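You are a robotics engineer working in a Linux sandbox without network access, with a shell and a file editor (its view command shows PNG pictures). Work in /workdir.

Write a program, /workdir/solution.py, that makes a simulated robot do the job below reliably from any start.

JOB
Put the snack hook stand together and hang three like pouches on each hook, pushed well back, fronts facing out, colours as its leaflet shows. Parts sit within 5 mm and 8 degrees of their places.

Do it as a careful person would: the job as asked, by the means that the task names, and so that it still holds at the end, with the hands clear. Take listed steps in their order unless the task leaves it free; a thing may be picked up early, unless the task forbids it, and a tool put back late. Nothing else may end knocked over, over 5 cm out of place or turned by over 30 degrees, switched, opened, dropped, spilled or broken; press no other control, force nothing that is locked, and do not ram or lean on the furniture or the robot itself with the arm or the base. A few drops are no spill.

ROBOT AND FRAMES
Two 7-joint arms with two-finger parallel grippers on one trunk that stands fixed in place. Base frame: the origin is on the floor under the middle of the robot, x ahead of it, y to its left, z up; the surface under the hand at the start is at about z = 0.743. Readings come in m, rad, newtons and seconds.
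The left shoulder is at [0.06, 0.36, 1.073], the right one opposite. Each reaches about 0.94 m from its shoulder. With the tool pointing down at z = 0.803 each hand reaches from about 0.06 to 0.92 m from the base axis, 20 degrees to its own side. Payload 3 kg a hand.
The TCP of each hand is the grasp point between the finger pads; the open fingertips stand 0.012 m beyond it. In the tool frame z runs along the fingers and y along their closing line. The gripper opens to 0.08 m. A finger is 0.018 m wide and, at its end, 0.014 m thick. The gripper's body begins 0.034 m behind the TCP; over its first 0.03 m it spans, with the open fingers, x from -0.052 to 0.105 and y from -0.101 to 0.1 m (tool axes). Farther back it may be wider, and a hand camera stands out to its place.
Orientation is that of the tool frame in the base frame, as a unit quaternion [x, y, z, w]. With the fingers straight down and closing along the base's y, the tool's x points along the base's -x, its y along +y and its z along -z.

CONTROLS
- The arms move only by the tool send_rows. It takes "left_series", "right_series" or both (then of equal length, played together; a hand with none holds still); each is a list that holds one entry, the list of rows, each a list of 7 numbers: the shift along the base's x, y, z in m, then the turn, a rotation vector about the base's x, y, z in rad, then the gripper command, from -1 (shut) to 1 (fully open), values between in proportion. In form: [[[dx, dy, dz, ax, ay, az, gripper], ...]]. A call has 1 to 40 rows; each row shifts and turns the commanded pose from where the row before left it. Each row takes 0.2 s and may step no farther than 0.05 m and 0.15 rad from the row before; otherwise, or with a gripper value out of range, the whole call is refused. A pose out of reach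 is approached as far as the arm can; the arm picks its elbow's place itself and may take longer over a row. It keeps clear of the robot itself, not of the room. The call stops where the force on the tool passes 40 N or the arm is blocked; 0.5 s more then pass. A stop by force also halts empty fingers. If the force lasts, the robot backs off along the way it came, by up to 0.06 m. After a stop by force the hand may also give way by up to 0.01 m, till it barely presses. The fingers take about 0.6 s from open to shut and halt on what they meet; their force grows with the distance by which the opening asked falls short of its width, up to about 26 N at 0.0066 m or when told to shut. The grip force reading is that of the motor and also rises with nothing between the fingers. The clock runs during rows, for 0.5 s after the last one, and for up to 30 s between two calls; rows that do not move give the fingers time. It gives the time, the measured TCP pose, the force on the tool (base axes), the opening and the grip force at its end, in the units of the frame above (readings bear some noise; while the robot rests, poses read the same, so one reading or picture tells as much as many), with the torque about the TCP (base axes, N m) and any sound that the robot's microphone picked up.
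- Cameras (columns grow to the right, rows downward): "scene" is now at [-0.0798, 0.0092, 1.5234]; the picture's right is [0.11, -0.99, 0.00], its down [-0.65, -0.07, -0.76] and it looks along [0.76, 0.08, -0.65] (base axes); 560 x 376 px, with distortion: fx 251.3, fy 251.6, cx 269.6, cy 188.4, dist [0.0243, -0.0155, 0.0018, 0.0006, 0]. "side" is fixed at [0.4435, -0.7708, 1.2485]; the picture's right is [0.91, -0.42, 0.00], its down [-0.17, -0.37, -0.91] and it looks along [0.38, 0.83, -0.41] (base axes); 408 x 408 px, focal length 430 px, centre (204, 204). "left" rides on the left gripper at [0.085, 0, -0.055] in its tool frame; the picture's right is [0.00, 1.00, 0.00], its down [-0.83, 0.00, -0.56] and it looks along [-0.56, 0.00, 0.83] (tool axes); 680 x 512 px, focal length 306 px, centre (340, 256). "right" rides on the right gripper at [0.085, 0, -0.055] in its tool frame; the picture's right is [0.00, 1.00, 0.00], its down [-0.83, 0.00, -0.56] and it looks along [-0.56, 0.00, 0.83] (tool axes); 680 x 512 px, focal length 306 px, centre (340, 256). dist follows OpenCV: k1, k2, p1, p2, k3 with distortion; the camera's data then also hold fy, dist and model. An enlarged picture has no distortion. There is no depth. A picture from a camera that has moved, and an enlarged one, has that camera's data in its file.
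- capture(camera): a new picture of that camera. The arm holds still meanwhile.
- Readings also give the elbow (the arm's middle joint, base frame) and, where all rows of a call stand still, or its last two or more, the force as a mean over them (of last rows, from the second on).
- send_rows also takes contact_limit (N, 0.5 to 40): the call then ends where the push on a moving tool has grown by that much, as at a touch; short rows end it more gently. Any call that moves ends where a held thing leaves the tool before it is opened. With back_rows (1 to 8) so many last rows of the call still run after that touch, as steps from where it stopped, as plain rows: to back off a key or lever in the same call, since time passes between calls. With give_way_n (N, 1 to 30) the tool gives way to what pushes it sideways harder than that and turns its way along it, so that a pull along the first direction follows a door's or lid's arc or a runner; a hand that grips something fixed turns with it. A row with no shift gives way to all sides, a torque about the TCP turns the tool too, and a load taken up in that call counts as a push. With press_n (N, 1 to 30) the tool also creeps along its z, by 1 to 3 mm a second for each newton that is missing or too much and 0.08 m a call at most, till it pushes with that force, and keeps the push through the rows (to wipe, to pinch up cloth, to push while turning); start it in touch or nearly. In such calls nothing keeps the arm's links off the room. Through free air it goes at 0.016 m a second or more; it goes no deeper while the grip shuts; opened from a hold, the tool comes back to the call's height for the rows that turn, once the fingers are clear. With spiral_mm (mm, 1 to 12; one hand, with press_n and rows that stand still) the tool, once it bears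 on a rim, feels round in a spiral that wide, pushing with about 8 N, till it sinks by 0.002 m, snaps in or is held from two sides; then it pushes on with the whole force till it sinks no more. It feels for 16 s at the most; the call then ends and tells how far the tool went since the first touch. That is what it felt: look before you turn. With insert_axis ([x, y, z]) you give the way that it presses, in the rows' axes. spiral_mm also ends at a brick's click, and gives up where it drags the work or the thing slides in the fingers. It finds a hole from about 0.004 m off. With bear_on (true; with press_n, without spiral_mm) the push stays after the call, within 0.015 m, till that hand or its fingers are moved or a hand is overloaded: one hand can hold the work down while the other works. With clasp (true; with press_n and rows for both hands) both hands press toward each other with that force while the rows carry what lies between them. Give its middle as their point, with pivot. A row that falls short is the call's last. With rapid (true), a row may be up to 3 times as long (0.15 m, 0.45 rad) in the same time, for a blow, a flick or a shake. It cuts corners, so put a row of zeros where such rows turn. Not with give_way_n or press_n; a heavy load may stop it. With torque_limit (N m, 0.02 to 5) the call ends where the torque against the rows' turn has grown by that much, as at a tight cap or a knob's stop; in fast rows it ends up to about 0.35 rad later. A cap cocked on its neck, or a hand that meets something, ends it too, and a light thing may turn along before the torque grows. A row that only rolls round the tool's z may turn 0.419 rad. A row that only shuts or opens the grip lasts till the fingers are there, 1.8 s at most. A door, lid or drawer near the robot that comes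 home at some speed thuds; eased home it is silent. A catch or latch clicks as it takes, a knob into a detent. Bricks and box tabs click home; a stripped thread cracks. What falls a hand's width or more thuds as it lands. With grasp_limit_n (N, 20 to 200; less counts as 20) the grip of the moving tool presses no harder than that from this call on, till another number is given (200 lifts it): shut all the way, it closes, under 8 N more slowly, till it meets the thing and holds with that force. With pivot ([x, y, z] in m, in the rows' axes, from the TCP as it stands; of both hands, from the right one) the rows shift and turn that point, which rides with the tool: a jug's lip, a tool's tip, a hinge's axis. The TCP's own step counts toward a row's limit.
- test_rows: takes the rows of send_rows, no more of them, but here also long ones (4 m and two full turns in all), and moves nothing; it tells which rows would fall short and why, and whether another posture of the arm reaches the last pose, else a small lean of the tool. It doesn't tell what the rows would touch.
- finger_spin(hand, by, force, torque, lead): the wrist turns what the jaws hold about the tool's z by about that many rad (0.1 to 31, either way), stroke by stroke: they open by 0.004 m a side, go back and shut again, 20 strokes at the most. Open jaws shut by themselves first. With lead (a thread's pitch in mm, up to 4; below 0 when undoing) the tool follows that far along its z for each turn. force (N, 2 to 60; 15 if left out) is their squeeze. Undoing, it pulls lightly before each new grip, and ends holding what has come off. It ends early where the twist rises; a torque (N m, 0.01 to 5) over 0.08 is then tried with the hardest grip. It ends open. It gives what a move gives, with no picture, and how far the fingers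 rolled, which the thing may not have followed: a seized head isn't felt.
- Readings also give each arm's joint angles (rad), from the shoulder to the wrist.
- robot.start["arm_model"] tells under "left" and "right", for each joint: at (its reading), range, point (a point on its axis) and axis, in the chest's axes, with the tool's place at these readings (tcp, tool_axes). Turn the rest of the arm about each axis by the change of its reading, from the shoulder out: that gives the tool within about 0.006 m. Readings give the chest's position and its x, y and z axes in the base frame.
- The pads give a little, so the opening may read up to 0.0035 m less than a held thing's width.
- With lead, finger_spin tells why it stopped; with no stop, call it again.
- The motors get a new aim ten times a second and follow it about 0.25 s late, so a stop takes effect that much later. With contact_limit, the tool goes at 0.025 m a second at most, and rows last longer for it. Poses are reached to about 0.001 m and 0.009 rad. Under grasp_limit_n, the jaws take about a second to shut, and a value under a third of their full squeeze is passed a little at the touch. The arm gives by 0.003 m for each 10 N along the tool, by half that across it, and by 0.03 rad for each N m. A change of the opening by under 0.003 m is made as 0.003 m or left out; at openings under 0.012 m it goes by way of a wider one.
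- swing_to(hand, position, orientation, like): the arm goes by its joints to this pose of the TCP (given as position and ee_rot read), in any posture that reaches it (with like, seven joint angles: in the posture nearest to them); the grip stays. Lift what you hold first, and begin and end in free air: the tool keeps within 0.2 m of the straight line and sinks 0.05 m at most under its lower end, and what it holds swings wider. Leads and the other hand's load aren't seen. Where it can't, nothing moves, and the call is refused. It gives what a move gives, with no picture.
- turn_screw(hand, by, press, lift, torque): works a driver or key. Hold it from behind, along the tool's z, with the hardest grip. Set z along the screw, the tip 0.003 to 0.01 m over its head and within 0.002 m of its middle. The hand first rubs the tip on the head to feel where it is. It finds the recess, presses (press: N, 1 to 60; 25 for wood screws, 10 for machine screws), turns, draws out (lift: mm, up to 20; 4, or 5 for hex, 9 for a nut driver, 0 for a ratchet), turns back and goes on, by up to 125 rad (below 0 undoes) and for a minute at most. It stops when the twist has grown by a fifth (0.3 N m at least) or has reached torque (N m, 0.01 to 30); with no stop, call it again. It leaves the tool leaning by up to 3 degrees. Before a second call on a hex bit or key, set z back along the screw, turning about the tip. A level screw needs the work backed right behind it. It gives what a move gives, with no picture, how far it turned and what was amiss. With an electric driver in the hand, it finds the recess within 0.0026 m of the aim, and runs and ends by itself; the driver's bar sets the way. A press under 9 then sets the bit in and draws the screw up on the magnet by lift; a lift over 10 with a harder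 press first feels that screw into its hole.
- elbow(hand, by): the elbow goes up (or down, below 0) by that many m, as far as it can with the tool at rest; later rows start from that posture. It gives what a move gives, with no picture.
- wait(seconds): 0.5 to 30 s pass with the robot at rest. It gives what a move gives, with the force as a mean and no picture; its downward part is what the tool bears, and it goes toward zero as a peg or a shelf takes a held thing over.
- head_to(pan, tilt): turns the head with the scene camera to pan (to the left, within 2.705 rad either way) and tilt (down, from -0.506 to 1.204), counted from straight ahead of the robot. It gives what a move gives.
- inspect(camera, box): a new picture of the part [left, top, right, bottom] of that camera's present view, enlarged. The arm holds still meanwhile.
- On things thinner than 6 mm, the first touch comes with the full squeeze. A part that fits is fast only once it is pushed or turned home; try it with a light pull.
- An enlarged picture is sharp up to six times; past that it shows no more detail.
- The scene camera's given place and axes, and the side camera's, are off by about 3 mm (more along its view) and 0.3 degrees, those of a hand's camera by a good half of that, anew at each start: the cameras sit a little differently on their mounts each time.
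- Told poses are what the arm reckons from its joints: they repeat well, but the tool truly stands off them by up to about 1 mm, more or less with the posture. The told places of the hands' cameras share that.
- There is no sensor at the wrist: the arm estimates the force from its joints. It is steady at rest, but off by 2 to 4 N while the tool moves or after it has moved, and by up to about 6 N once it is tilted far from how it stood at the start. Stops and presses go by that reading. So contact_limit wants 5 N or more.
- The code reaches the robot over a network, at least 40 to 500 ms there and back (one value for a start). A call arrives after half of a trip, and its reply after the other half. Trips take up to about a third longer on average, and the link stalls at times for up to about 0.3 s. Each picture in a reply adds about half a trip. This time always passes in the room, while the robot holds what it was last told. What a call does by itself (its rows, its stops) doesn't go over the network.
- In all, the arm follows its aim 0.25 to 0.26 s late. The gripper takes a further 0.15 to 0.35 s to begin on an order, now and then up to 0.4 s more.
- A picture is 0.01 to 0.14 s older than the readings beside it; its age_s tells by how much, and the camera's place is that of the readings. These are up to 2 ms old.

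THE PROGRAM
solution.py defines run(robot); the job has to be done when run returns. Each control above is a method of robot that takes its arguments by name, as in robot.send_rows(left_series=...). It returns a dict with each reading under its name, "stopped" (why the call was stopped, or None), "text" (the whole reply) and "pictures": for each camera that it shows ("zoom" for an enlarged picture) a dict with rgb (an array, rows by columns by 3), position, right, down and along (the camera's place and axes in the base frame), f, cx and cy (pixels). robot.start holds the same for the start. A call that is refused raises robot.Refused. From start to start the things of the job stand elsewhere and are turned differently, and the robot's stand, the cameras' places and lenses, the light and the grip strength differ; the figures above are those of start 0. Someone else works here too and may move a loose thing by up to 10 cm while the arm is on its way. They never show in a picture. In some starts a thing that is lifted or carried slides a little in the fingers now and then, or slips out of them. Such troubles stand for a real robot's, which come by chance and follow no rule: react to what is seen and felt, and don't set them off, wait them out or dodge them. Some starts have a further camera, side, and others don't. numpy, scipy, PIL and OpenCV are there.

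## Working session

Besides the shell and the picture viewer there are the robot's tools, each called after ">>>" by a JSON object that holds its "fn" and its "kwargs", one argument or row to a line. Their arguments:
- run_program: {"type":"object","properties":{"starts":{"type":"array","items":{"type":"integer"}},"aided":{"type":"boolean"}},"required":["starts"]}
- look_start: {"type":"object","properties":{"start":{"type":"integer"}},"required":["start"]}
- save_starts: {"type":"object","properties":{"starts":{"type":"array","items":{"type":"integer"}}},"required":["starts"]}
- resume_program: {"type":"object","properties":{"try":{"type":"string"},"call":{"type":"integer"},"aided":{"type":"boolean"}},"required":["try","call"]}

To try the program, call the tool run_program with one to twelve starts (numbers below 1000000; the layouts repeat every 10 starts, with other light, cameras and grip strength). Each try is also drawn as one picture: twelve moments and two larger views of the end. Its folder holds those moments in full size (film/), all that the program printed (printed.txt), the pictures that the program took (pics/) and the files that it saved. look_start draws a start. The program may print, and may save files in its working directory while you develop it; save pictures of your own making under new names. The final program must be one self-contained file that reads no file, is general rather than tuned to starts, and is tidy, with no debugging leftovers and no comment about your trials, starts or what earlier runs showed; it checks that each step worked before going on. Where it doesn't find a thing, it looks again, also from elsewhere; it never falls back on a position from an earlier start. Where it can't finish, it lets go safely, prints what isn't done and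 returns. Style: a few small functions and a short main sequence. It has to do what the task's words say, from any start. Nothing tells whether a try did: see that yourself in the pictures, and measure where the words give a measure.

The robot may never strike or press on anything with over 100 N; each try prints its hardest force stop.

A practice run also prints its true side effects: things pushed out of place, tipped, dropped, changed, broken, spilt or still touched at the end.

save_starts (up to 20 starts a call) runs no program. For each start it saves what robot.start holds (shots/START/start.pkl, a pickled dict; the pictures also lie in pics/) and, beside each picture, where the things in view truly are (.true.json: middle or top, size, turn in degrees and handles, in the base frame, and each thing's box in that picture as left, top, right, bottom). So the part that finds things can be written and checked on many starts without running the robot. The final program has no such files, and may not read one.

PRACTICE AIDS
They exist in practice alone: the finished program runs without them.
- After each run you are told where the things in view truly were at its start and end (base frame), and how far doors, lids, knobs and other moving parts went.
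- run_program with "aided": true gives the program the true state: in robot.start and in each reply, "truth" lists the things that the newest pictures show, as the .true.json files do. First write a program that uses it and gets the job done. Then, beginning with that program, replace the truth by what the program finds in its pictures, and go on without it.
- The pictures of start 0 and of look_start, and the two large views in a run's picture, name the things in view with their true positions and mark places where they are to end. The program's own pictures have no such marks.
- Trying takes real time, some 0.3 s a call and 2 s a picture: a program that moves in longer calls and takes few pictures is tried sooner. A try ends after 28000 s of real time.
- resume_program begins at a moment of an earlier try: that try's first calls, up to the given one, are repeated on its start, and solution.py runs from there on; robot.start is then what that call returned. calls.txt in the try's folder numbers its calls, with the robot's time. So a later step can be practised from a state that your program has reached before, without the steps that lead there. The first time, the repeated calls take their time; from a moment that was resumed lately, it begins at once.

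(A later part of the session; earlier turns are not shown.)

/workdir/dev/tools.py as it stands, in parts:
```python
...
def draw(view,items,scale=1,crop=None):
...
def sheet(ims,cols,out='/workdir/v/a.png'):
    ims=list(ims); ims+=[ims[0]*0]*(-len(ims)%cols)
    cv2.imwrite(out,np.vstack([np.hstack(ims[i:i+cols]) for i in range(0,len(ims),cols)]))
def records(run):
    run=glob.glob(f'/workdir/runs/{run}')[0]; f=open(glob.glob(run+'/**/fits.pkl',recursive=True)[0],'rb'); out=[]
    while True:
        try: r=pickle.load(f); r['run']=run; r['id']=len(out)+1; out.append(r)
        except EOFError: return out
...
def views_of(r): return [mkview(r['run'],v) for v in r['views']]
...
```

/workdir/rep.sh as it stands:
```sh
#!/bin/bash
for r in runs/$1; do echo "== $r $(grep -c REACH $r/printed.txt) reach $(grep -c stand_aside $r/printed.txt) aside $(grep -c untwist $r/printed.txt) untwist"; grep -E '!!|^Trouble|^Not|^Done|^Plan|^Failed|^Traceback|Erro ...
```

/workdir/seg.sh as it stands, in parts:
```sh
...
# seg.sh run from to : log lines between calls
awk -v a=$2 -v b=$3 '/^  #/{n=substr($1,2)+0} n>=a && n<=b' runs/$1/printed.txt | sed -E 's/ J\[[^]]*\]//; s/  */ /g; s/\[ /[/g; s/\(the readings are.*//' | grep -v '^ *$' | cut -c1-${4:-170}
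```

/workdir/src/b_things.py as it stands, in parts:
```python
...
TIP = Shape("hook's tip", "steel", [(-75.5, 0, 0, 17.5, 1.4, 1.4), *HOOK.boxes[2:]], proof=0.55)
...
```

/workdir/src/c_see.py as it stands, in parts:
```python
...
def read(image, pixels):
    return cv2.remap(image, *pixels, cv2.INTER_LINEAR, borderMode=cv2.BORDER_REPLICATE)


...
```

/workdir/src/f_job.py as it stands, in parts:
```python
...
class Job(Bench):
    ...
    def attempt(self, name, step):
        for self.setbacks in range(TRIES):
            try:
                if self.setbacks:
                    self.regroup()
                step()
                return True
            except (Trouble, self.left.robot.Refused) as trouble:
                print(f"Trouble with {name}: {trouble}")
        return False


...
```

```bash
cd /workdir; for s in 0 1 2 3 4 5 6 7 8 9; do echo "== 9$s"; grep -E '!!st|^Trouble|^Not|^Done|^Plan|^Failed|CRASH' runs/037_start9$s/printed.txt | sed -E 's/  */ /g; s/\[ /[/g; s/\(the readings are.*//; s/; the commanded pose.*//; s/ F\[.*STOP !!stopped in row [0-9]* \([a-z]* hand\)//; s/([0-9])\.[0-9]?([] ])/\1\2/g; s/Trouble with/T/' | grep -v "slipped out" | uniq -c | sed -E 's/^ *1 //' | cut -c1-125; done
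```

```text
== 90
 #51 70s L slide_base/slide_with/rise n4 p[625 241 743]: the force on the tool passed its limit at 40 N 
T drawing the base within reach: stopped in row 1 (left hand): the force on the tool passed its limit at 40 N 
Plan #91 9s cross bar left w35 from [914 342 13] tilt 0 tool 26 -> [620 225] yaw 0 tilt 0 tool 26
Done. 0
== 91
Plan #98 9s cross bar left w35 from [923 382 13] tilt 0 tool 27 -> [620 375] yaw 0 tilt 0 tool 27
Plan #174 6s hook left w11 from [713 266 25] tilt 2 tool 45 -> [660 450] yaw -89 tilt 0 tool 44
 #216 389s L fetch/pick/rise n5 p[660 400 821]: the held thing left the tool
Plan #240 15s hook left w11 from [681 447 5] tilt 71 tool 27 -> [660 450] yaw 150 tilt 0 tool 44
Done. 0
== 92
Plan #67 9s cross bar left w35 from [917 355 13] tilt 0 tool 35 -> [660 375] yaw -29 tilt 0 tool 36
 #109 214s L fetch/pick/rise n5 p[810 466 993]: the held thing left the tool
 #192 373s L mount/fetch/travel n6 p[783 217 989]: the held thing left the tool
 #423 802s R fetch/pick/rise n5 p[839 -264 906]: the held thing left the tool
T pouch 7 green 0: the hook's tip is not where it should be
 #623 1150s R fetch/pick/rise n5 p[858 -353 908]: the held thing left the tool
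Plan #646 13s red pouch right w2 from [879 -306 56] tilt 63 tool 23 -> [700 -225] yaw 0 tilt 0 tool 54
 #686 1309s R fetch/pick/rise n5 p[699 -253 903]: the held thing left the tool
Plan #709 13s red pouch right w2 from [694 -361 31] tilt 88 tool 43 -> [660 -375] yaw 0 tilt 0 tool 45
T pouch 8 red 0: the hook's tip is not where it should be
 #769 1516s R attempt/hang_pouch/thread n7 p[622 -144 953]: the held thing left the tool
Failed pouch 8 red 0
T pouch 9 yellow 0: the yellow pouch is not where it should be
Plan #853 16s red pouch right w66 from [636 -281 7] tilt 93 tool 30 -> [660 -300] yaw -59 tilt 0 tool 63
 #893 1822s R hang_pouch/fetch/travel n10 p[622 -223 965]: the held thing left the tool
Plan #916 15s red pouch right w2 from [612 -347 31] tilt 88 tool 43 -> [660 -375] yaw 0 tilt 0 tool 45
      3 T pouch 8 red 1: the hook's tip is not where it should be
Failed pouch 8 red 1
Not done: time cap
== 93
Plan #117 10s cross bar left w35 from [947 402 13] tilt 0 tool 44 -> [580 75] yaw 0 tilt 0 tool 44
 #130 187s L shift/put_down/travel n34 p[722 202 891 ]: the held thing left the tool
Plan #154 10s cross bar left w23 from [727 207 11] tilt 72 tool 36 -> [678 123] yaw 7 tilt 0 tool 36
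 #189 322s L fetch/pick/rise n5 p[654 584 995 ]: the held thing left the tool
 #329 528s L mount/fetch/travel n10 p[713 208 994]: the held thing left the tool
Plan #352 11s hook left w11 from [641 208 9] tilt 4 tool 4 -> [700 375] yaw 89 tilt 0 tool 0
T the left hook: the grasp missed the hook
Plan #386 12s hook left w11 from [640 208 10] tilt 4 tool 4 -> [700 375] yaw 89 tilt 0 tool 0
      2 T the left hook: the cross bar is not where it was
Failed the left hook
Not done: 10
== 94
Plan #127 10s cross bar left w35 from [846 477 13] tilt 0 tool 0 -> [580 525] yaw 0 tilt 0 tool 0
 #620 961s R hang_pouch/thread/trim n2 p[649 19 937]: the held thing left the tool
Plan #648 16s yellow pouch left w66 from [571 -2 6] tilt 95 tool 5 -> [580 375] yaw -29 tilt 89 tool 9
Plan #678 13s yellow pouch left w66 from [582 374 9] tilt 96 tool 5 -> [580 375] yaw 29 tilt 89 tool 8
Plan #706 14s yellow pouch left w66 from [580 376 9] tilt 96 tool 3 -> [580 375] yaw -29 tilt 89 tool 9
Plan #734 13s yellow pouch left w66 from [581 375 8] tilt 95 tool 6 -> [580 375] yaw 29 tilt 89 tool 9
T pouch 9 yellow 0: the yellow pouch would not stand up
Plan #765 6s yellow pouch left w66 from [581 376 9] tilt 96 tool 11 -> [580 375] yaw -29 tilt 89 tool 17
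Plan #792 13s yellow pouch left w66 from [580 375 9] tilt 96 tool 12 -> [580 375] yaw 29 tilt 89 tool 18
 #803 1395s L shift/put_down/travel n9 p[580 374 797 ]: the held thing left the tool
Plan #828 16s yellow pouch left w66 from [574 385 9] tilt 96 tool 3 -> [580 375] yaw 29 tilt 89 tool 8
Plan #857 15s yellow pouch left w66 from [579 377 9] tilt 96 tool 3 -> [580 375] yaw 59 tilt 89 tool 8
Plan #885 16s yellow pouch left w66 from [579 376 9] tilt 96 tool 51 -> [580 225] yaw -119 tilt 0 tool 45
Done. 0
== 95
 #50 81s L slide_base/slide_with/rise n4 p[637 242 762]: the force on the tool passed its limit at 40 N 
T drawing the base within reach: stopped in row 2 (left hand): the force on the tool passed its limit at 40 N 
Plan #92 10s cross bar left w35 from [875 328 13] tilt 0 tool 9 -> [780 600] yaw 29 tilt 0 tool 8
 #240 405s L mount/fetch/travel n10 p[739 168 999]: the held thing left the tool
Plan #263 16s hook left w22 from [673 167 8] tilt 3 tool 3 -> [660 300] yaw 89 tilt 0 tool 0
      2 T pouch 8 red 0: the hook's tip is not where it should be
T pouch 9 yellow 0: the hook's tip is not where it should be
Done. 0
== 96
Plan #98 9s cross bar left w35 from [885 425 13] tilt 0 tool 18 -> [620 225] yaw 0 tilt 0 tool 17
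Done. 0
== 97
Plan #64 8s cross bar left w35 from [925 331 14] tilt 0 tool 26 -> [780 450] yaw -89 tilt 0 tool 27
T bringing the cross bar within reach: the grasp missed the cross bar
Plan #142 7s cross bar left w35 from [899 252 14] tilt 0 tool 17 -> [780 450] yaw 0 tilt 0 tool 18
      3 T pouch 1 yellow 0: the hook's tip is not where it should be
 #323 586s R hang_pouch/fetch/travel n16 p[641 -208 1025]: the held thing left the tool
Failed pouch 1 yellow 0
Plan #650 14s yellow pouch right w66 from [559 -370 7] tilt 91 tool 28 -> [660 -450] yaw 59 tilt 0 tool 62
Done. 0
== 98
Plan #161 10s cross bar left w35 from [793 345 14] tilt 0 tool 0 -> [780 375] yaw 180 tilt 0 tool 0
 #222 375s L fetch/pick/rise n5 p[780 372 810]: the held thing left the tool
Done. 0
== 99
Plan #99 8s cross bar left w35 from [908 331 13] tilt 0 tool 18 -> [780 600] yaw 89 tilt 0 tool 18
Plan #128 7s cross bar left w35 from [779 597 12] tilt 0 tool 0 -> [740 600] yaw -89 tilt 0 tool 0
 #142 246s L shift/put_down/travel n7 p[739 599 883]: the held thing left the tool
 #201 340s L fetch/pick/rise n5 p[740 609 810]: the held thing left the tool
      2 T pouch 1 yellow 0: the hook's tip is not where it should be
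 #528 805s R attempt/hang_pouch/thread n4 p[618 -76 935]: the held thing left the tool
Plan #554 16s yellow pouch right w66 from [581 -217 9] tilt 96 tool 51 -> [660 -225] yaw -89 tilt 0 tool 45
      2 T pouch 5 yellow 0: the hook's tip is not where it should be
 #629 995s R hang_pouch/fetch/travel n13 p[610 -197 971]: the held thing left the tool
Failed pouch 5 yellow 0
 #724 1125s R fetch/pick/rise n5 p[861 -398 898]: the held thing left the tool
      2 T pouch 9 yellow 0: the hook's tip is not where it should be
Plan #869 14s yellow pouch right w66 from [563 -345 6] tilt 91 tool 46 -> [660 -375] yaw -59 tilt 0 tool 45
T pouch 5 yellow 1: the hook's tip is not where it should be
 #922 1476s R survey/overlook/travel n13 p[576 -221 1090]: the held thing left the tool
      2 T pouch 5 yellow 1: the yellow pouch was not found
Failed pouch 5 yellow 1
Not done: time cap
```

```bash
cd /workdir && for s in 2 5 7 9; do grep "thread hook's tip" runs/037_start9$s/printed.txt | awk '{printf "%s ", $6}'; echo; done; python - <<'EOF'
exec(open('/workdir/dev/tools.py').read())
ims=[]
for s in '2579':
    r=[r for r in records('037_start9'+s) if r['kind']=='fit' and 'tip' in r['shape'][0] and r['score']<.55][0]
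    print(r['id'],r['score'],r['doubt'])
    for v in views_of(r): ims.append(cv2.resize(draw(v,[(TIP,r['pose'],(255,0,255))]),(425,320),interpolation=cv2.INTER_AREA))
sheet(ims,4)
EOF
```

```text
0.71 0.64 0.58 0.61 0.70 0.65 0.64 0.59 0.67 0.58 0.62 0.57 0.64 0.51 0.65 0.56 0.66 0.52 0.69 0.55 0.67 0.53 0.66 0.55 0.65 0.52 
0.69 0.62 0.70 0.63 0.73 0.69 0.65 0.60 0.66 0.60 0.69 0.58 0.67 0.59 0.68 0.55 0.68 0.53 0.67 0.56 0.68 0.55 0.69 0.60 
0.52 0.52 0.52 0.68 0.70 0.66 0.68 0.67 0.59 0.73 0.66 0.68 0.61 0.71 0.63 0.73 0.62 0.69 0.59 0.70 0.59 
0.63 0.54 0.64 0.54 0.64 0.59 0.58 0.60 0.65 0.60 0.66 0.59 0.64 0.52 0.61 0.53 0.64 0.57 0.62 0.60 0.66 0.60 0.62 0.54 0.61 0.51 0.63 0.56 0.63 0.49 
126 0.5056337118148804 (2, 0, 0, 0, 1, 1)
121 0.5462460517883301 (2, 0, 0, 0, 1, 1)
80 0.5176674723625183 (3, 0, 0, 0, 2, 1.5)
92 0.5448212623596191 (2, 0, 0, 0, 1, 1)
```

View /workdir/v/a.png

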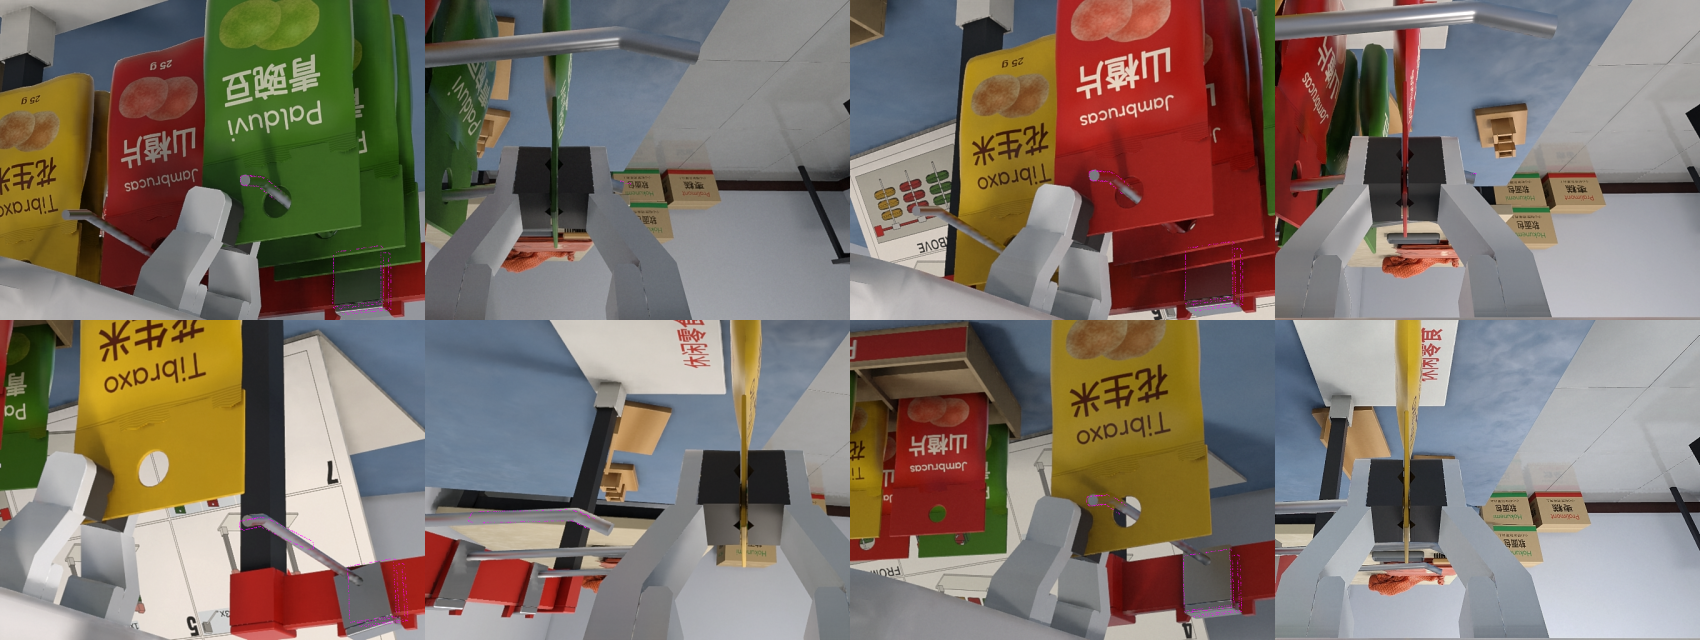

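```bash
cd /workdir && wc -l src/*.py && cat src/a_head.py src/b_things.py
```

```text
   72 src/a_head.py
  167 src/b_things.py
  268 src/c_see.py
  177 src/d_hand.py
  266 src/e_bench.py
  396 src/f_job.py
 1346 total
"""Builds the snack hook stand and hangs three like pouches on each of its hooks.

Lengths are in mm and angles in degrees. A pose is a 4 x 4 matrix in the base frame.
A thing's own x axis points away from the robot, its y to the left and its z up.
"""
from collections import Counter, namedtuple
from functools import cache, partial
from itertools import islice, product

import cv2
import numpy as np
from numpy.linalg import inv, norm
from scipy.spatial.transform import Rotation


class Trouble(Exception):
    """A step did not work."""


# ---------------------------------------------------------------- poses

def at(x=0.0, y=0.0, z=0.0, yaw=0.0, pitch=0.0, roll=0.0):
    pose = np.eye(4)
    if yaw or pitch or roll:
        pose[:3, :3] = Rotation.from_euler("ZYX", [yaw, pitch, roll], degrees=True).as_matrix()
    pose[:3, 3] = x, y, z
    return pose


def hold(x=0.0, y=0.0, z=0.0, lean=0.0, tip=0.0, spin=0.0):
    """A tool pointing down. Lean brings its wrist toward the robot, tip to the right;
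    spin swings its camera from the robot's side round to the right."""
    return at(x, y, z, pitch=-lean, roll=tip) @ at(yaw=spin, pitch=180)


def tiptoe(x, y, z, lean, spin=0):
    """A tool whose fingertips stand at that height."""
    return hold(x, y, z + 12 * np.cos(np.radians(lean)) + 9 * abs(np.sin(np.radians(lean))), lean, spin=spin)


def lookout(point, heading, distance, lean):
    """The tool pose whose camera faces the point from that distance."""
    return at(*point, yaw=heading) @ hold(lean=lean) @ at(0.562 * distance - 85, 0, 55 - 0.827 * distance)


def spot(pose):
    return pose[:3, 3]


def yaw_of(pose):
    return np.degrees(np.arctan2(-pose[0, 1], pose[1, 1]))


def tilt_of(pose):
    return np.degrees(np.arccos(np.clip(pose[2, 2], -1, 1)))


def level(pose):
    return at(*spot(pose), yaw_of(pose))


def carry(pose, points):
    return np.asarray(points) @ pose[:3, :3].T + spot(pose)


def turn_between(start, end):
    return Rotation.from_matrix(end[:3, :3] @ start[:3, :3].T).as_rotvec()


def near(one, other, distance, angle):
    return (norm(spot(one) - spot(other)) <= distance
            and np.degrees(norm(turn_between(one, other))) <= angle)


# ---------------------------------------------------------------- things

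Grip = namedtuple("Grip", "pose width opening squeeze", defaults=[80])


class Shape:
    """A tint and a body of boxes: middle x, y, z, then half sizes. Bulges are boxes without edges.
    Proof is the least score at which it counts as seen."""

    def __init__(self, name, tint, boxes, hole=0, bulges=(), proof=0.3):
        self.name, self.tint, self.hole, self.edged, self.proof = name, tint, hole, len(boxes), proof
        self.boxes, self.pivot = np.array([*boxes, *bulges], float), np.zeros(3)
        self.radius = norm(abs(self.boxes[:, :3]) + self.boxes[:, 3:], axis=1).max()

    def outline(self, width, count, eye=None):
        """Pairs of points just inside and outside the edges. Given an eye, only those of the
        silhouette, and the edges of steel blocks that are in sight."""
        rng = np.random.default_rng(0)
        share = self.boxes[:self.edged, 3:].ravel() ** 0.8
        box, axis = np.divmod(rng.choice(share.size, count, p=share / share.sum()), 3)
        middle, half, along = self.boxes[box, :3], self.boxes[box, 3:], np.eye(3)[axis]
        out = rng.choice([-1, 1], (count, 3)) * (1 - along)
        edge = middle + half * (out + along * rng.uniform(-0.9, 0.9, (count, 1)))
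        step = width * rng.uniform(0.2, 1, (count, 1))
        pairs = np.array([edge - np.minimum(step, half) * out, edge + step * out])
        if eye is not None:
            crease = self.hides(eye, edge + 0.2 * out, np.inf)
            across = np.cross(along, edge - eye)
            across *= step * np.sign((across * out).sum(1, keepdims=True)) / norm(across, axis=1, keepdims=True)
            pairs = np.where(crease[:, None], [edge - across, edge + across], pairs)
            glinting = (self.tint == "steel") & (np.median(half, axis=1) > 2) & ~self.hides(eye, edge + 0.2 * out, 1)
            pairs = pairs[:, glinting | ~crease]
        if self.hole:
            angle = np.linspace(0, 2 * np.pi, count // 8, endpoint=False)
            ring = np.column_stack([0 * angle, np.cos(angle), np.sin(angle)])
            step = np.minimum(step[:len(ring)], self.hole)
            pairs = np.hstack([pairs, [ring * (self.hole + step), ring * (self.hole - step)]])
        return pairs

    def hides(self, eye, points, depth):
        """Which rays from the eye through the points meet the body within that depth."""
        rays = (points - eye)[:, None] + 1e-9
        middle, half = (self.boxes[:, :3] - eye) / rays, self.boxes[:, 3:] / abs(rays)
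        enter, leave = (middle - half).max(2), (middle + half).min(2)
        return ((enter < leave) & (enter < depth) & (leave > 0)).any(1)

    def bounds(self, pose):
        """Middles and half sizes of the upright boxes that enclose its boxes at that pose."""
        return carry(pose, self.boxes[:, :3]), self.boxes[:, 3:] @ abs(pose[:3, :3]).T

    def lowest(self, pose):
        return np.subtract(*self.bounds(pose))[:, 2].min()


class Part(Shape):
    """A shape that gets picked up: by a usual grip where it stands, by a handle (the best first) where
    it has fallen. Its first box is the main one, and its twins are the moves that leave it the same.
    Set down with a tilt up to its sway, it rights itself."""

    def __init__(self, name, tint, boxes, usual, handles, twins=(at(),), sway=0, **details):
        super().__init__(name, tint, boxes, **details)
        self.usual, self.handles, self.twins, self.pivot = usual, handles, twins, self.boxes[0, :3]
        topple = at(roll=90) if self.boxes[0, 3] > self.boxes[0, 4] else at(pitch=90)
        self.attitudes = {"ready": at(), "standing": at(), "on one side": topple, "on the other": inv(topple)}
        self.sways = [at(pitch=pitch) for pitch in {0, -sway, sway}]


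class Thing:
    """A shape at a pose. It is not sure while it is handled or missing."""

    def __init__(self, shape, pose):
        self.shape, self.pose, self.home = shape, pose, pose
        self.sure, self.mounted = True, False

    def middle(self):
        return carry(self.pose, self.shape.pivot)

    def twins(self):
        return sorted((self.pose @ twin for twin in self.shape.twins), key=lambda pose: -pose[0, 0])

    def hides(self, eye, points, depth):
        return self.shape.hides(carry(inv(self.pose), eye), carry(inv(self.pose), points), depth)

    def within(self, support, margin):
        middle, half = self.shape.bounds(inv(support.pose) @ self.pose)
        top = support.shape.boxes[0]
        return (abs(middle - top[:3]) + half < top[3:] - margin)[:, :2].all()

    def apart(self, other, gap):
        middle, half = other.shape.bounds(inv(self.pose) @ other.pose)
        boxes = self.shape.boxes[:, None]
        return (abs(boxes[..., :3] - middle) > boxes[..., 3:] + half + gap).any(2)

    def meets(self, other, gap):
        if norm(spot(self.pose) - spot(other.pose)) > self.shape.radius + other.shape.radius + gap:
            return False
        apart = self.apart(other, gap)
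        return not (apart.all() or (apart | other.apart(self, gap).T).all())


@cache
def gripper(opening):
    fingers = [(0, side * (opening / 2 + y), z, half_x, half_y, half_z) for side in (-1, 1)
               for y, z, half_x, half_y, half_z in ((7, 2.5, 9, 7, 9.5), (18, -21, 11, 10, 14))]
    body = [(0, 0, -70, 21, 102, 36), (-41, 0, -65, 11, 30, 17), (0, 0, -185, 50, 50, 79)]
    camera = [(91, 0, -67, 17, 16, 17), (50, 0, -80, 30, 16, 10)]
    return Shape("gripper", None, fingers + body + camera)


def pads(opening):
    return Shape("finger pad", "black",
                 [(0.2, side * (opening / 2 + 5), 2.55, 8.85, 4.67, 7.45) for side in (-1, 1)])


def handles(axis, width, points, squeeze=80):
    """The grips from all round that close along that axis on one of the points."""
    turn = {"x": at(yaw=90), "y": at(), "z": at(roll=90)}[axis]
    return [Grip(at(*point) @ turn @ hold(lean=lean, spin=spin), width, min(width + 22, 80), squeeze)
            for point, lean, spin in product(points, range(-180, 180, 9), (0, 180))]


def pouch(tint):
    pinch = hold(0, -18, -4, tip=18, spin=90) @ at(z=-12)
    return Part(tint + " pouch", tint, [(0, 0, -43, 1, 33, 57)], hole=6, bulges=[(0, 0, -62, 9.5, 20, 25)],
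                usual=[Grip(at(z=-100, pitch=-lean) @ at(z=100) @ pinch, 1.8, 28) for lean in range(7)],
                handles=handles("y", 66, [(0, 0, -42), (0, 0, -80)], squeeze=14)
                + handles("x", 1.8, [(0, -19, -4), (0, 19, -4)]) + handles("y", 66, [(0, 0, 0)], squeeze=6))


SOCKETS = (-135, 135)
SEATS = (80, 0, -80)
TABLE = Shape("table", None, [(800, 0, -50, 2000, 2000, 50)])
TOP = Shape("table top", "blue", [(350, 0, -15, 350, 650, 15)])
LINK = Shape("arm", None, [(0, 0, 0, 60, 105, 60)])
HOLDER = Shape("holder", "wood", [(0, 0, 6, 35, 60, 6)] + [(0, y, 24, 14, 14, 12) for y in (-30, 30)])
REST = Shape("hook rest", "wood", [(-20, 0, 4, 40, 75, 4), (0, 0, 26, 2.5, 75, 19)])
CARTON = Shape("carton", "wood", [(0, 0, -90, 70, 114, 14)])
BANNER = Shape("carton's banner", "red", [(-70, 0, -90, 3, 114, 14)])
BASE = Shape("base", "grey", [(0, 0, 4, 75, 150, 4)] + [(50, y, 23, 11.5, 11.5, 15) for y in SOCKETS])
BASE_EDGES = Shape("base", "steel", BASE.boxes, proof=0.55)
POSTS = Shape("pair of uprights", "black", [(50, y, 123, 8, 8, 85) for y in SOCKETS], proof=0.35)
UPRIGHT = Part("upright", "black", [(0, 0, 100, 8, 8, 100)],
               usual=[Grip(hold(z=188, lean=32), 16, 36)],
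               handles=handles("y", 16, [(0, 0, 180), (0, 0, 150), (0, 0, 110)]),
               twins=[at(0, 0, z, yaw, 0, roll) for yaw in (0, 90, 180, 270) for z, roll in ((0, 0), (200, 180))],
               proof=0.35)
BAR = Part("cross bar", "red", [(0, 0, 14.1, 2.5, 124, 11.9)]
           + [(0, y, 13.75, 11.5, 11.5, 13.75) for y in SOCKETS]
           + [(0, y + lug, 29, 2.5, 1.5, 3) for y in SEATS for lug in (-15, 15)],
           usual=[Grip(hold(z=22, tip=-14, spin=-90), 4.8, 30)],
           handles=handles("y", 34.6, [(0, y, 32) for y in (0, 80, -80)])
           + handles("y", 23, [(9, y, 14) for y in SOCKETS])
           + handles("z", 23.8, [(0, y, 14) for y in SEATS]) + handles("x", 4.8, [(0, y, 14) for y in SEATS]),
           twins=[at(), at(yaw=180)], sway=18, proof=0.45)
HOOK = Part("hook", "steel", [(-49.5, 0, 0, 44, 1.4, 1.4), (0, 0, 20.3, 5.75, 11, 1.7)]
            + [(x, 0, 6.5, 1.4, 11, 12.5) for x in (-4.35, 4.35)]
            + [(-93 - x, 0, 0.4 * x, 1.25, 1.3, 1.3) for x in np.arange(1.25, 12, 2.5)],
            usual=[Grip(hold(z=23, tip=-22, spin=-90), 11.3, 30)],
            handles=handles("x", 11.3, [(0, 0, 19), (0, -8, 12), (0, 8, 12)])
            + handles("y", 22, [(0, 0, 10)]) + handles("z", 28, [(0, 0, 8)])
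            + [grip for axis in "yz" for grip in handles(axis, 2.8, [(-30, 0, 0), (-75, 0, 0)])],
            sway=18, proof=0.5)
TIP = Shape("hook's tip", "steel", [(-75.5, 0, 0, 17.5, 1.4, 1.4), *HOOK.boxes[2:]], proof=0.55)
POUCHES = {tint: pouch(tint) for tint in ("green", "red", "yellow")}
HEADERS = {tint: Shape(tint + " pouch", tint, [(0, 0, -4, 1, 33, 18)], hole=6, proof=0.2) for tint in POUCHES}
```

```bash
cd /workdir && cat src/c_see.py src/d_hand.py
```

```text
# ---------------------------------------------------------------- seeing

HUES = {"red": (358, 18, 0.15), "yellow": (45, 18, 0.45), "green": (105, 40, 0.2), "wood": (32, 16, 0.25),
        "blue": (210, 35, 0.08)}
CORNERS = np.array(list(product((-1, 1), repeat=3)))
QUARTER_TURNS = Rotation.create_group("O")


def ramp(value, low, high):
    return np.clip((value - low) / (high - low), 0, 1)


def read(image, pixels):
    return cv2.remap(image, *pixels, cv2.INTER_LINEAR, borderMode=cv2.BORDER_REPLICATE)


def contrast(colours, others):
    return ramp(abs(colours - others) @ np.ones(3, np.float32), 0, 0.3)


def greyness(shades):
    red, green, blue = cv2.split(shades)
    light = np.maximum(np.maximum(red, green), blue)
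    return ramp((light - np.minimum(np.minimum(red, green), blue)) / (light + 0.02), 0.22, 0.1)


class View:
    """A picture with its camera's pose, and the things (screens) that hide parts of it."""

    def __init__(self, picture, shift=0.0, white=1.0, screens=()):
        self.rgb = (picture["rgb"] / white).astype(np.float32)
        self.shade = np.sqrt(self.rgb)
        self.eye = 1000 * np.array(picture["position"]) + shift
        self.axes = np.column_stack([picture[key] for key in ("right", "down", "along")])
        self.focal, self.centre = float(picture["f"]), np.array([picture["cx"], picture["cy"]])
        self.size = np.array(self.rgb.shape[1::-1])
        self.screens, self.tints, self.spares = screens, {}, {}

    def pixels(self, points):
        seen = (points - self.eye) @ self.axes
        return seen[..., :2] * self.focal / np.maximum(seen[..., 2:], 1) + self.centre

    def shows(self, points, tint="any"):
        """Which points are in plain view, and not in front of a screen of that tint."""
        shown = (abs(self.pixels(points) - self.size / 2) < self.size / 2 - 2).all(1)
        for screen in self.screens:
            shown &= ~screen.hides(self.eye, points, np.inf if screen.shape.tint == tint else 1)
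        return shown

    def project(self, poses, points):
        """The columns and the rows at which a thing's points show, for each of its poses."""
        seen = self.axes.T @ (np.asarray(poses) - at(*self.eye) + at())[:, :3]
        points = np.vstack([np.transpose(points), np.ones(len(points))])
        seen = np.float32(seen.swapaxes(0, 1)) @ np.float32(points)
        return seen[:2] * (self.focal / np.maximum(seen[2], 1)) + np.float32(self.centre - 0.5)[:, None, None]

    def tint(self, name):
        """How well each pixel has that tint, from 0 to 1. For steel, how much it is a thin line."""
        if name not in self.tints:
            hue, strength, light = cv2.split(cv2.cvtColor(self.rgb + 0.02, cv2.COLOR_RGB2HSV))
            if name == "black":
                share = ramp(light, 0.85, 0.45) * ramp(strength * light, 0.15, 0.07)
            elif name == "grey":
                share = ramp(light, 0.35, 0.62) * ramp(strength, 0.27, 0.1)
            elif name == "steel":
                ground = cv2.medianBlur(np.uint8(np.minimum(160 * self.shade, 255)), 11) / np.float32(160)
                line = abs(cv2.GaussianBlur(self.shade, (3, 3), 0.6) - ground)
                line -= 0.7 * cv2.morphologyEx(ground, cv2.MORPH_GRADIENT, np.ones((7, 7)))
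                share = ramp(line.sum(2), 0.04, 0.12) * ramp(strength, 0.35, 0.2) * (light > 0.25)
                share = cv2.dilate(share * (cv2.blur(self.tint("red"), (5, 5)) < 0.05), np.ones((3, 3)))
            else:
                middle, span, least = HUES[name]
                off = abs((hue - middle + 180) % 360 - 180)
                share = ramp(off, span, 0.6 * span) * ramp(strength, least, least + 0.25)
            self.tints[name] = share.astype(np.float32)
        return self.tints[name]

    def spare(self, tint):
        """The same, with the known things of that tint blotted out."""
        if tint not in self.spares:
            image = self.spares[tint] = np.pad(self.tint(tint)[1:-1, 1:-1], 1)
            for screen in self.screens:
                for box in screen.shape.boxes if screen.shape.tint in (tint, None) else ():
                    corners = self.pixels(carry(screen.pose, box[:3] + (box[3:] + 3) * CORNERS))
                    cv2.fillConvexPoly(image, cv2.convexHull(np.int32(corners.clip(-9999, 9999))), 0)
        return self.spares[tint]


def match(shape, poses, view, pairs, wary):
    """For each pose, the sum over the pairs of how the tint falls off from inside to outside.
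    Bare steel has no tint of its own, so any change of colour counts there. A wary match
    leaves out known things, wants no change along a steel edge, and a hook's rod to be grey."""
    inner, outer = (view.project(poses, points) for points in pairs)
    if shape.tint != "steel":
        image = view.spare(shape.tint) if wary else view.tint(shape.tint)
        return (read(image, inner) - read(image, outer)).sum(1)
    inside = read(view.shade, inner)
    score = contrast(inside, read(view.shade, outer))
    if wary:
        middle, (right, down) = (inner + outer) / 2, (outer - inner) / 2
        along = (read(view.shade, middle + step) for step in ([down, -right], [-down, right]))
        score = 2.4 * (score * np.maximum(greyness(inside), pairs[0, :, 0] > -7) - contrast(*along))
    return score.sum(1)


def around(guess, steps, pivot=np.zeros(3)):
    """Poses at these steps (x, y, z, then turns about x, y, z) from the guess, in its own axes."""
    moves = np.tile(np.eye(4), (len(steps), 1, 1))
    moves[:, :3, :3] = Rotation.from_rotvec(steps[:, 3:], degrees=True).as_matrix()
    moves[:, :3, 3] = steps[:, :3] + pivot - moves[:, :3, :3] @ pivot
    return guess @ moves


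def fit(shape, guess, views, doubt, wary=False):
    """The pose near the guess whose silhouette suits the views best, and how well (0 to 1)."""
    rng = np.random.default_rng(0)
    doubt = np.array(doubt, float)
    grain = min(norm(view.eye - spot(guess)) / view.focal for view in views)
    pose, best, scatter = guess, np.zeros(6), np.eye(6)
    for width in np.geomspace(max(1.5 * doubt[:3].max(), 3 * grain), max(0.8, 2 * grain), 3):
        sights = []
        for view in views:
            pairs = shape.outline(width, 1200, carry(inv(pose), view.eye))
            pairs = pairs[:, view.shows(carry(pose, pairs[0])) & view.shows(carry(pose, pairs[1]), shape.tint)]
            sights += [(view, pairs)] * (pairs.size > 0)
        count = sum(pairs.shape[1] for _, pairs in sights)
        if count < 20:
            return guess, 0.0
        for _ in range(6):
            tries = rng.multivariate_normal(best, scatter, 300)
            poses = around(guess, tries * doubt, shape.pivot)
            scores = sum(match(shape, poses, *sight, wary) for sight in sights) / count
            elite = np.argsort(0.004 * (tries ** 2).sum(1) - scores)[:40]
            spread, best = tries[elite] - best, tries[elite[:15]].mean(0)
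            scatter = 1.5 * spread.T @ spread / len(elite) + 1e-4 * np.eye(6)
        pose = around(guess, best[None] * doubt, shape.pivot)[0]
        scatter = 4 * scatter + 0.03 * np.eye(6)
    return pose, float(scores[elite[0]])


def refit(shape, guess, views, doubt):
    pose, score = fit(shape, guess, views, doubt)
    if score < shape.proof:
        raise Trouble(f"the {shape.name} is not where it should be")
    return pose


def register(view, shape, pose, point):
    """Shifts the view to show a fixed thing just at that pose, which cancels its errors at the point."""
    seen, score = fit(shape, pose, [view], (2, 2, 1, 0, 0, 0.3))
    if score > shape.proof:
        view.eye = view.eye + point - carry(seen @ inv(pose), point)
    return score > shape.proof


def shortlist(shape, poses, views, width, count, spacing=30):
    """The best few of many poses, no two of them at the same spot."""
    (inner, outer), scores = shape.outline(width, 160), np.zeros(len(poses))
    for view in views:
        image = view.spare(shape.tint)
        for some in np.array_split(np.arange(len(poses)), 100):
            scores[some] += (read(image, view.project(poses[some], inner))
                             - read(image, view.project(poses[some], outer))).sum(1)
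    middles = poses[:, :3, :3] @ shape.pivot + poses[:, :3, 3]
    for _ in range(count):
        yield poses[scores.argmax()]
        scores[norm(middles - middles[scores.argmax()], axis=1) < spacing] = -np.inf


def ranked(shape, guesses, views, doubt):
    """The fits from these guesses, best first; what is largely hidden counts for less."""
    fits, body = [], shape.outline(1, 160)[0]
    for guess in guesses:
        pose, score = fit(shape, guess, views, doubt, wary=True)
        shown = np.mean([view.shows(carry(pose, body)) for view in views])
        fits.append((pose, score * min(1, 1.5 * shown)))
    return sorted(fits, key=lambda item: -item[1])


def search(shape, views, z, y_range, count=1, step=8):
    """Where such things stand at that height, facing the robot more or less."""
    grid = np.arange(470, 1050, step), np.arange(*y_range, step), z, 0, 0, np.arange(-48, 49, 8)
    poses = around(at(), np.array(np.meshgrid(*grid), float).reshape(6, -1).T)
    found = []
    for pose, score in ranked(shape, shortlist(shape, poses, views, 1.2 * step, count + 4), views,
                              (6, 6, 0, 0, 0, 5)):
        if score > shape.proof and not any(near(pose, other, 70, 180) for other in found):
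            found.append(pose)
    return found


def within_reach(points):
    return abs(points[..., 0] - 730) < 250


def fallen_poses(shape, views, ground, radius):
    """Likely poses of a thing that lies anyhow near that point of the table. They are grown
    from points that have its tint in all views that show them."""
    rng, count = np.random.default_rng(0), 200000
    points = ground + rng.uniform((-radius, -radius, 2), (radius, radius, 16), (1000, 1000, 3))
    points[..., 2] += 200 * rng.random(1000) ** 6
    tinted = [read(view.spare(shape.tint), np.float32(view.pixels(points).T)).T > 0.5 for view in views]
    points, votes = points[sum(tinted) > 1], sum(tinted)[sum(tinted) > 1]
    points = points[(votes >= sum(view.shows(points, shape.tint) for view in views)) & within_reach(points)]
    if not len(points):
        return []
    askew = rng.normal(0, 0.5, (count, 3)) * (rng.random((count, 1)) < 0.3)
    turns = (Rotation.from_rotvec(askew) * Rotation.from_rotvec(rng.uniform(0, (0, 0, np.pi), (count, 3)))
             * QUARTER_TURNS[rng.integers(24, size=count)])
    spots = rng.choice(points, count) - turns.apply(rng.choice(shape.outline(20, 300)[0], count))
    poses = around(at(), np.hstack([spots, turns.as_rotvec(degrees=True)]))
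    for width, kept in ((14, 200), (10, 80), (7, 40), (5, 25)):
        steps = rng.normal(0, loose(shape, width / 2), (count // 5 // kept, 6))
        poses = np.vstack([around(pose, steps * rng.random((len(steps), 1)), shape.pivot)
                           for pose in shortlist(shape, poses, views, width, kept, 15)])
    return list(shortlist(shape, poses, views, 5, 6))


def flips(shape, pose):
    """The poses that a part which lies along the same line may have."""
    axis = shape.boxes[0, 3:].argmax()
    turns = QUARTER_TURNS[abs(QUARTER_TURNS.as_matrix()[:, axis, axis]) > 0.5].as_rotvec(degrees=True)
    return around(pose, np.hstack([0 * turns, turns]), shape.pivot)


def loose(shape, distance):
    """The doubt about a part whose ends may be off by that distance in any direction."""
    half = shape.boxes[0, 3:]
    return np.r_[[distance] * 3, np.degrees(distance / np.maximum(np.sqrt(half @ half - half ** 2), 30))]


def face_down(pose):
    """An upright's pose, rolled onto a face if it lies."""
    return pose @ at(yaw=np.degrees(np.arctan2(pose[2, 1], pose[2, 0]))) if abs(pose[2, 2]) < 0.5 else pose


def right_way_round(pose, views):
    """A pouch's pose, turned so that its plain end is the top and its white labels are at the back."""
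    def colours(view, patch):
        return (read(view.rgb, view.project([pose], patch))[0] + 0.02)[view.shows(carry(pose, patch))]

    def plainness(view, top):
        seen = colours(view, list(product([0], [*range(-24, -9), *range(10, 25)], range(top - 22, top))))
        return -np.log((seen / seen.sum(1, keepdims=True)).std(0).sum()) if len(seen) > 400 else 3

    if sum(plainness(view, -72) - plainness(view, 8) for view in views) > 1:
        pose = pose @ at(z=-86, roll=180)
    votes = pose[0, 0]
    for view in views:
        eye = carry(inv(pose), view.eye)
        seen = colours(view, list(product([8 * np.sign(eye[0])], range(-16, 17), range(-75, -64))))
        votes += np.where(seen.min(1) > 0.75 * seen.max(1), 1, -1).sum() * (eye[0] / norm(eye)) ** 3
    return pose if votes > 0 else pose @ at(yaw=180)


def leaflet_votes(view):
    """The order of the colours, from the robot's left, in each drawing of the filled stand."""
    masks = {tint: view.tint(tint) > 0.5 for tint in POUCHES}
    inked = cv2.dilate(np.any(list(masks.values()), axis=0).astype(np.uint8), np.ones((3, 3)))
    count, labels, boxes, _ = cv2.connectedComponentsWithStats(inked)
    votes = Counter()
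    for label in range(1, count):
        columns = {tint: np.nonzero(mask & (labels == label))[1] for tint, mask in masks.items()}
        if boxes[label, 2:4].max() < 0.2 * view.focal and min(map(len, columns.values())) > 25:
            votes[tuple(sorted(columns, key=lambda tint: -np.median(columns[tint])))] += 1
    return votes


# ---------------------------------------------------------------- a hand

class Hand:
    def __init__(self, robot, side):
        self.robot, self.side, self.sign = robot, side, 1 if side == "left" else -1
        self.shoulder = np.array([60, 360 * self.sign, 1073])
        self.opening, self.offset, self.white = 80, np.zeros(3), np.ones(3)
        self.load = self.grasp = self.last_grip = self.lens = self.lens_pose = None
        self.note(robot.start)

    def note(self, reply):
        self.pose = at(*1000 * np.array(reply[self.side + "_position"]))
        self.pose[:3, :3] = Rotation.from_quat(reply[self.side + "_ee_rot"]).as_matrix()
        self.width = 1000 * reply[self.side + "_grip_width"]
        self.twisted = abs(reply[self.side + "_joint angles"][2]) > 0.9
        if self.load:
            self.load.pose = self.pose @ inv(self.grasp)
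        return reply

    def wrist(self, pose):
        behind = carry(pose, [0, 0, -207])
        across = np.cross(np.cross(pose[:3, 2], self.shoulder - behind), pose[:3, 2])
        return behind + 88 * across / norm(across)

    def slack(self, pose):
        """How much farther than to this pose the arm could stretch."""
        return 719 - norm(self.wrist(pose) - self.shoulder)

    def reaches(self, pose):
        """Whether the arm is long enough, and the wrist can bend and spin that far."""
        (x, y, z), span = self.wrist(pose) - self.shoulder, 719 - self.slack(pose)
        heading = np.arctan2(y, x)
        droop = np.arccos(min(span / 786 + 60.6 / span, 1)) + 0.21 - np.arcsin(z / span)
        bend = np.arctan2(-pose[2, 2], pose[:2, 2] @ (np.cos(heading), np.sin(heading))) - droop
        return span < 713 and bend > -0.35 and abs(np.degrees(self.split(pose)[6] - heading) + 45 * self.sign) < 155

    def bodies(self, poses, opening=None):
        """The hand at each of these poses: as it is, or empty and with that opening."""
        for pose in poses:
            yield Thing(gripper(round(opening or self.width)), pose)
            wrist = self.wrist(pose)
            yield from (Thing(LINK, at(*wrist + part * (self.shoulder - wrist))) for part in (0, 0.15))
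            if self.load and not opening:
                yield Thing(self.load.shape, pose @ inv(self.grasp))

    def split(self, pose):
        """Position, tilt and spin, the spin counted within the wrist's range."""
        turn = Rotation.from_matrix(pose[:3, :3] * (-1, 1, -1))
        low = -np.pi * (1 + self.sign / 4)
        spin = (2 * np.arctan2(*turn.as_quat()[2:]) - low) % (2 * np.pi) + low
        return np.r_[spot(pose), (turn * Rotation.from_rotvec([0, 0, -spin])).as_rotvec(), spin]

    @staticmethod
    def join(parts):
        pose = at(*parts[:3])
        pose[:3, :3] = Rotation.from_rotvec(parts[3:6]).as_matrix()
        return pose @ hold(spin=np.degrees(parts[6]))

    def path(self, corners, step=40, turn=0.145):
        poses, corners = [corners[0]], [self.split(corner) for corner in corners]
        for start, change in zip(corners, np.diff(corners, axis=0)):
            count = int(max(norm(change[:3]) / step, (norm(change[3:6]) + abs(change[6])) / turn)) + 1
            poses += [self.join(start + change * (k + 1) / count) for k in range(count)]
        return poses

    def series(self, poses):
        rows = [[*(spot(b) - spot(a)) / 1000, *turn_between(a, b), self.opening / 40 - 1]
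                for a, b in zip(poses, poses[1:])]
        return {self.side + "_series": [np.array(rows).tolist()]}

    def can_follow(self, corners):
        try:
            reply = self.robot.test_rows(**self.series(self.path([self.pose, *corners], 400, 0.8)))
        except self.robot.Refused:
            return False
        return "fall short" not in reply["text"]

    def send(self, poses, **limits):
        """Goes through the poses and tells whether a touch ended that."""
        for first in range(0, len(poses) - 1, 40):
            reply = self.robot.send_rows(**self.series(poses[first:first + 41]), **limits)
            stopped = self.note(reply)["stopped"]
            if self.load and (self.width < self.opening + 0.8 or "left the tool" in str(stopped)):
                name, self.load = self.load.shape.name, None
                raise Trouble(f"the {name} slipped out of the fingers")
            if stopped and not limits:
                raise Trouble(stopped)
            if stopped:
                return True
        return False

    def move(self, goal, step=40, **limits):
        return self.send(self.path([self.pose, goal], step), **limits)

    def slide_with(self, right, middle, shift, turn):
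        """Clasps what lies between this hand and the right one, moves its middle and lets go."""
        step = [*shift / 25000, 0, 0, np.radians(turn) / 25, 1]
        rows = [[[0] * 6 + [1]] * 12 + [np.array(step).tolist()] * 25]
        reply = self.robot.send_rows(left_series=rows, right_series=rows, clasp=True, press_n=20,
                                     pivot=((middle - spot(right.pose)) / 1000).tolist())
        for hand in (self, right):
            hand.note(reply)
            hand.move(at(y=12 * hand.sign) @ hand.pose, 4)
            hand.rise(50, 15)

    def untwist(self):
        """Swings the elbow back on top, which has wandered sideways over many moves."""
        self.note(self.robot.swing_to(hand=self.side, position=(spot(self.pose) / 1000).tolist(),
                                      orientation=[0, 1, 0, 0], like=[0, 0, 0, 2, 0, 1, 0]))

    def follow(self, corners):
        for corner in corners:
            if not near(corner, self.pose, 5, 3):
                self.move(corner, 30 if self.load else 45)

    def trim(self, goal, step=15):
        for _ in range(3):
            if not near(self.pose, goal, 0.6, 0.25):
                self.move(goal, step)
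        if not near(self.pose, goal, 3, 2):
            raise Trouble(f"the {self.side} hand fell short")

    def rise(self, height, step=40):
        self.move(at(z=height) @ self.pose, step)

    def feel(self, goal, height=12):
        """Sinks slowly from that height through the goal, and tells whether it touched."""
        self.trim(at(z=height) @ goal)
        return self.move(at(z=-6) @ goal, 1.2, contact_limit=5)

    def grip(self, opening):
        if opening != self.opening:
            self.opening = opening
            self.send([self.pose] * 4)

    def take(self, thing, grip):
        thing.sure, self.last_grip = False, grip
        self.grip(max(grip.width - grip.squeeze, 0))
        leeway = 1 + grip.width / 20
        if not (self.opening + 1 if self.opening else grip.width - leeway) < self.width < grip.width + leeway:
            raise Trouble(f"the grasp missed the {thing.shape.name}")
        self.load, self.grasp = thing, inv(thing.pose) @ self.pose

    def release(self, clearance, height):
        width = max(self.width, self.last_grip.width)
        self.load = self.last_grip = None
        self.grip(min(width + clearance, 80))
        self.rise(height, height / 4)

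    def calibrate(self):
        """Learns the camera's colour cast, and where it truly sits, from the open fingers."""
        self.grip(80)
        picture = self.robot.capture(camera=self.side)["pictures"][self.side]
        self.lens, self.lens_pose = View(picture), self.pose
        flanks = [(9, side * y, z) for side in (-1, 1) for y, z in ((52, 0), (52, 4), (57, -18), (59, -22))]
        self.white = np.median(read(self.lens.rgb, self.lens.project([self.pose], flanks))[0], axis=0)
        seen = refit(pads(self.width), self.pose, [View(picture, 0, self.white)], (2.5, 2, 2.5, 0, 0, 0))
        self.offset = spot(inv(seen) @ self.pose)

    def look(self, point=None, radius=0, screens=()):
        """A view, enlarged about the point if one is given."""
        if point is None:
            picture = self.robot.capture(camera=self.side)["pictures"][self.side]
        else:
            lens, point = self.lens, carry(self.lens_pose @ inv(self.pose), point)
            part = radius * lens.focal / ((point - lens.eye) @ lens.axes[:, 2]) / lens.size[1]
            half = lens.size * np.clip(part, 0.1, 0.5)
            middle = np.clip(lens.pixels(point), half, lens.size - half)
            box = [int(edge) for edge in (*(middle - half), *(middle + half))]
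            picture = self.robot.inspect(camera=self.side, box=box)["pictures"]["zoom"]
        return View(picture, self.pose[:3, :3] @ self.offset, self.white, [self.screen(), *screens])

    def screen(self):
        boxes = gripper(round(self.width)).boxes[:5] + (0, 0, 0, 2, 1.5, 1.5)
        return Thing(Shape("gripper", None, boxes), self.pose)
```

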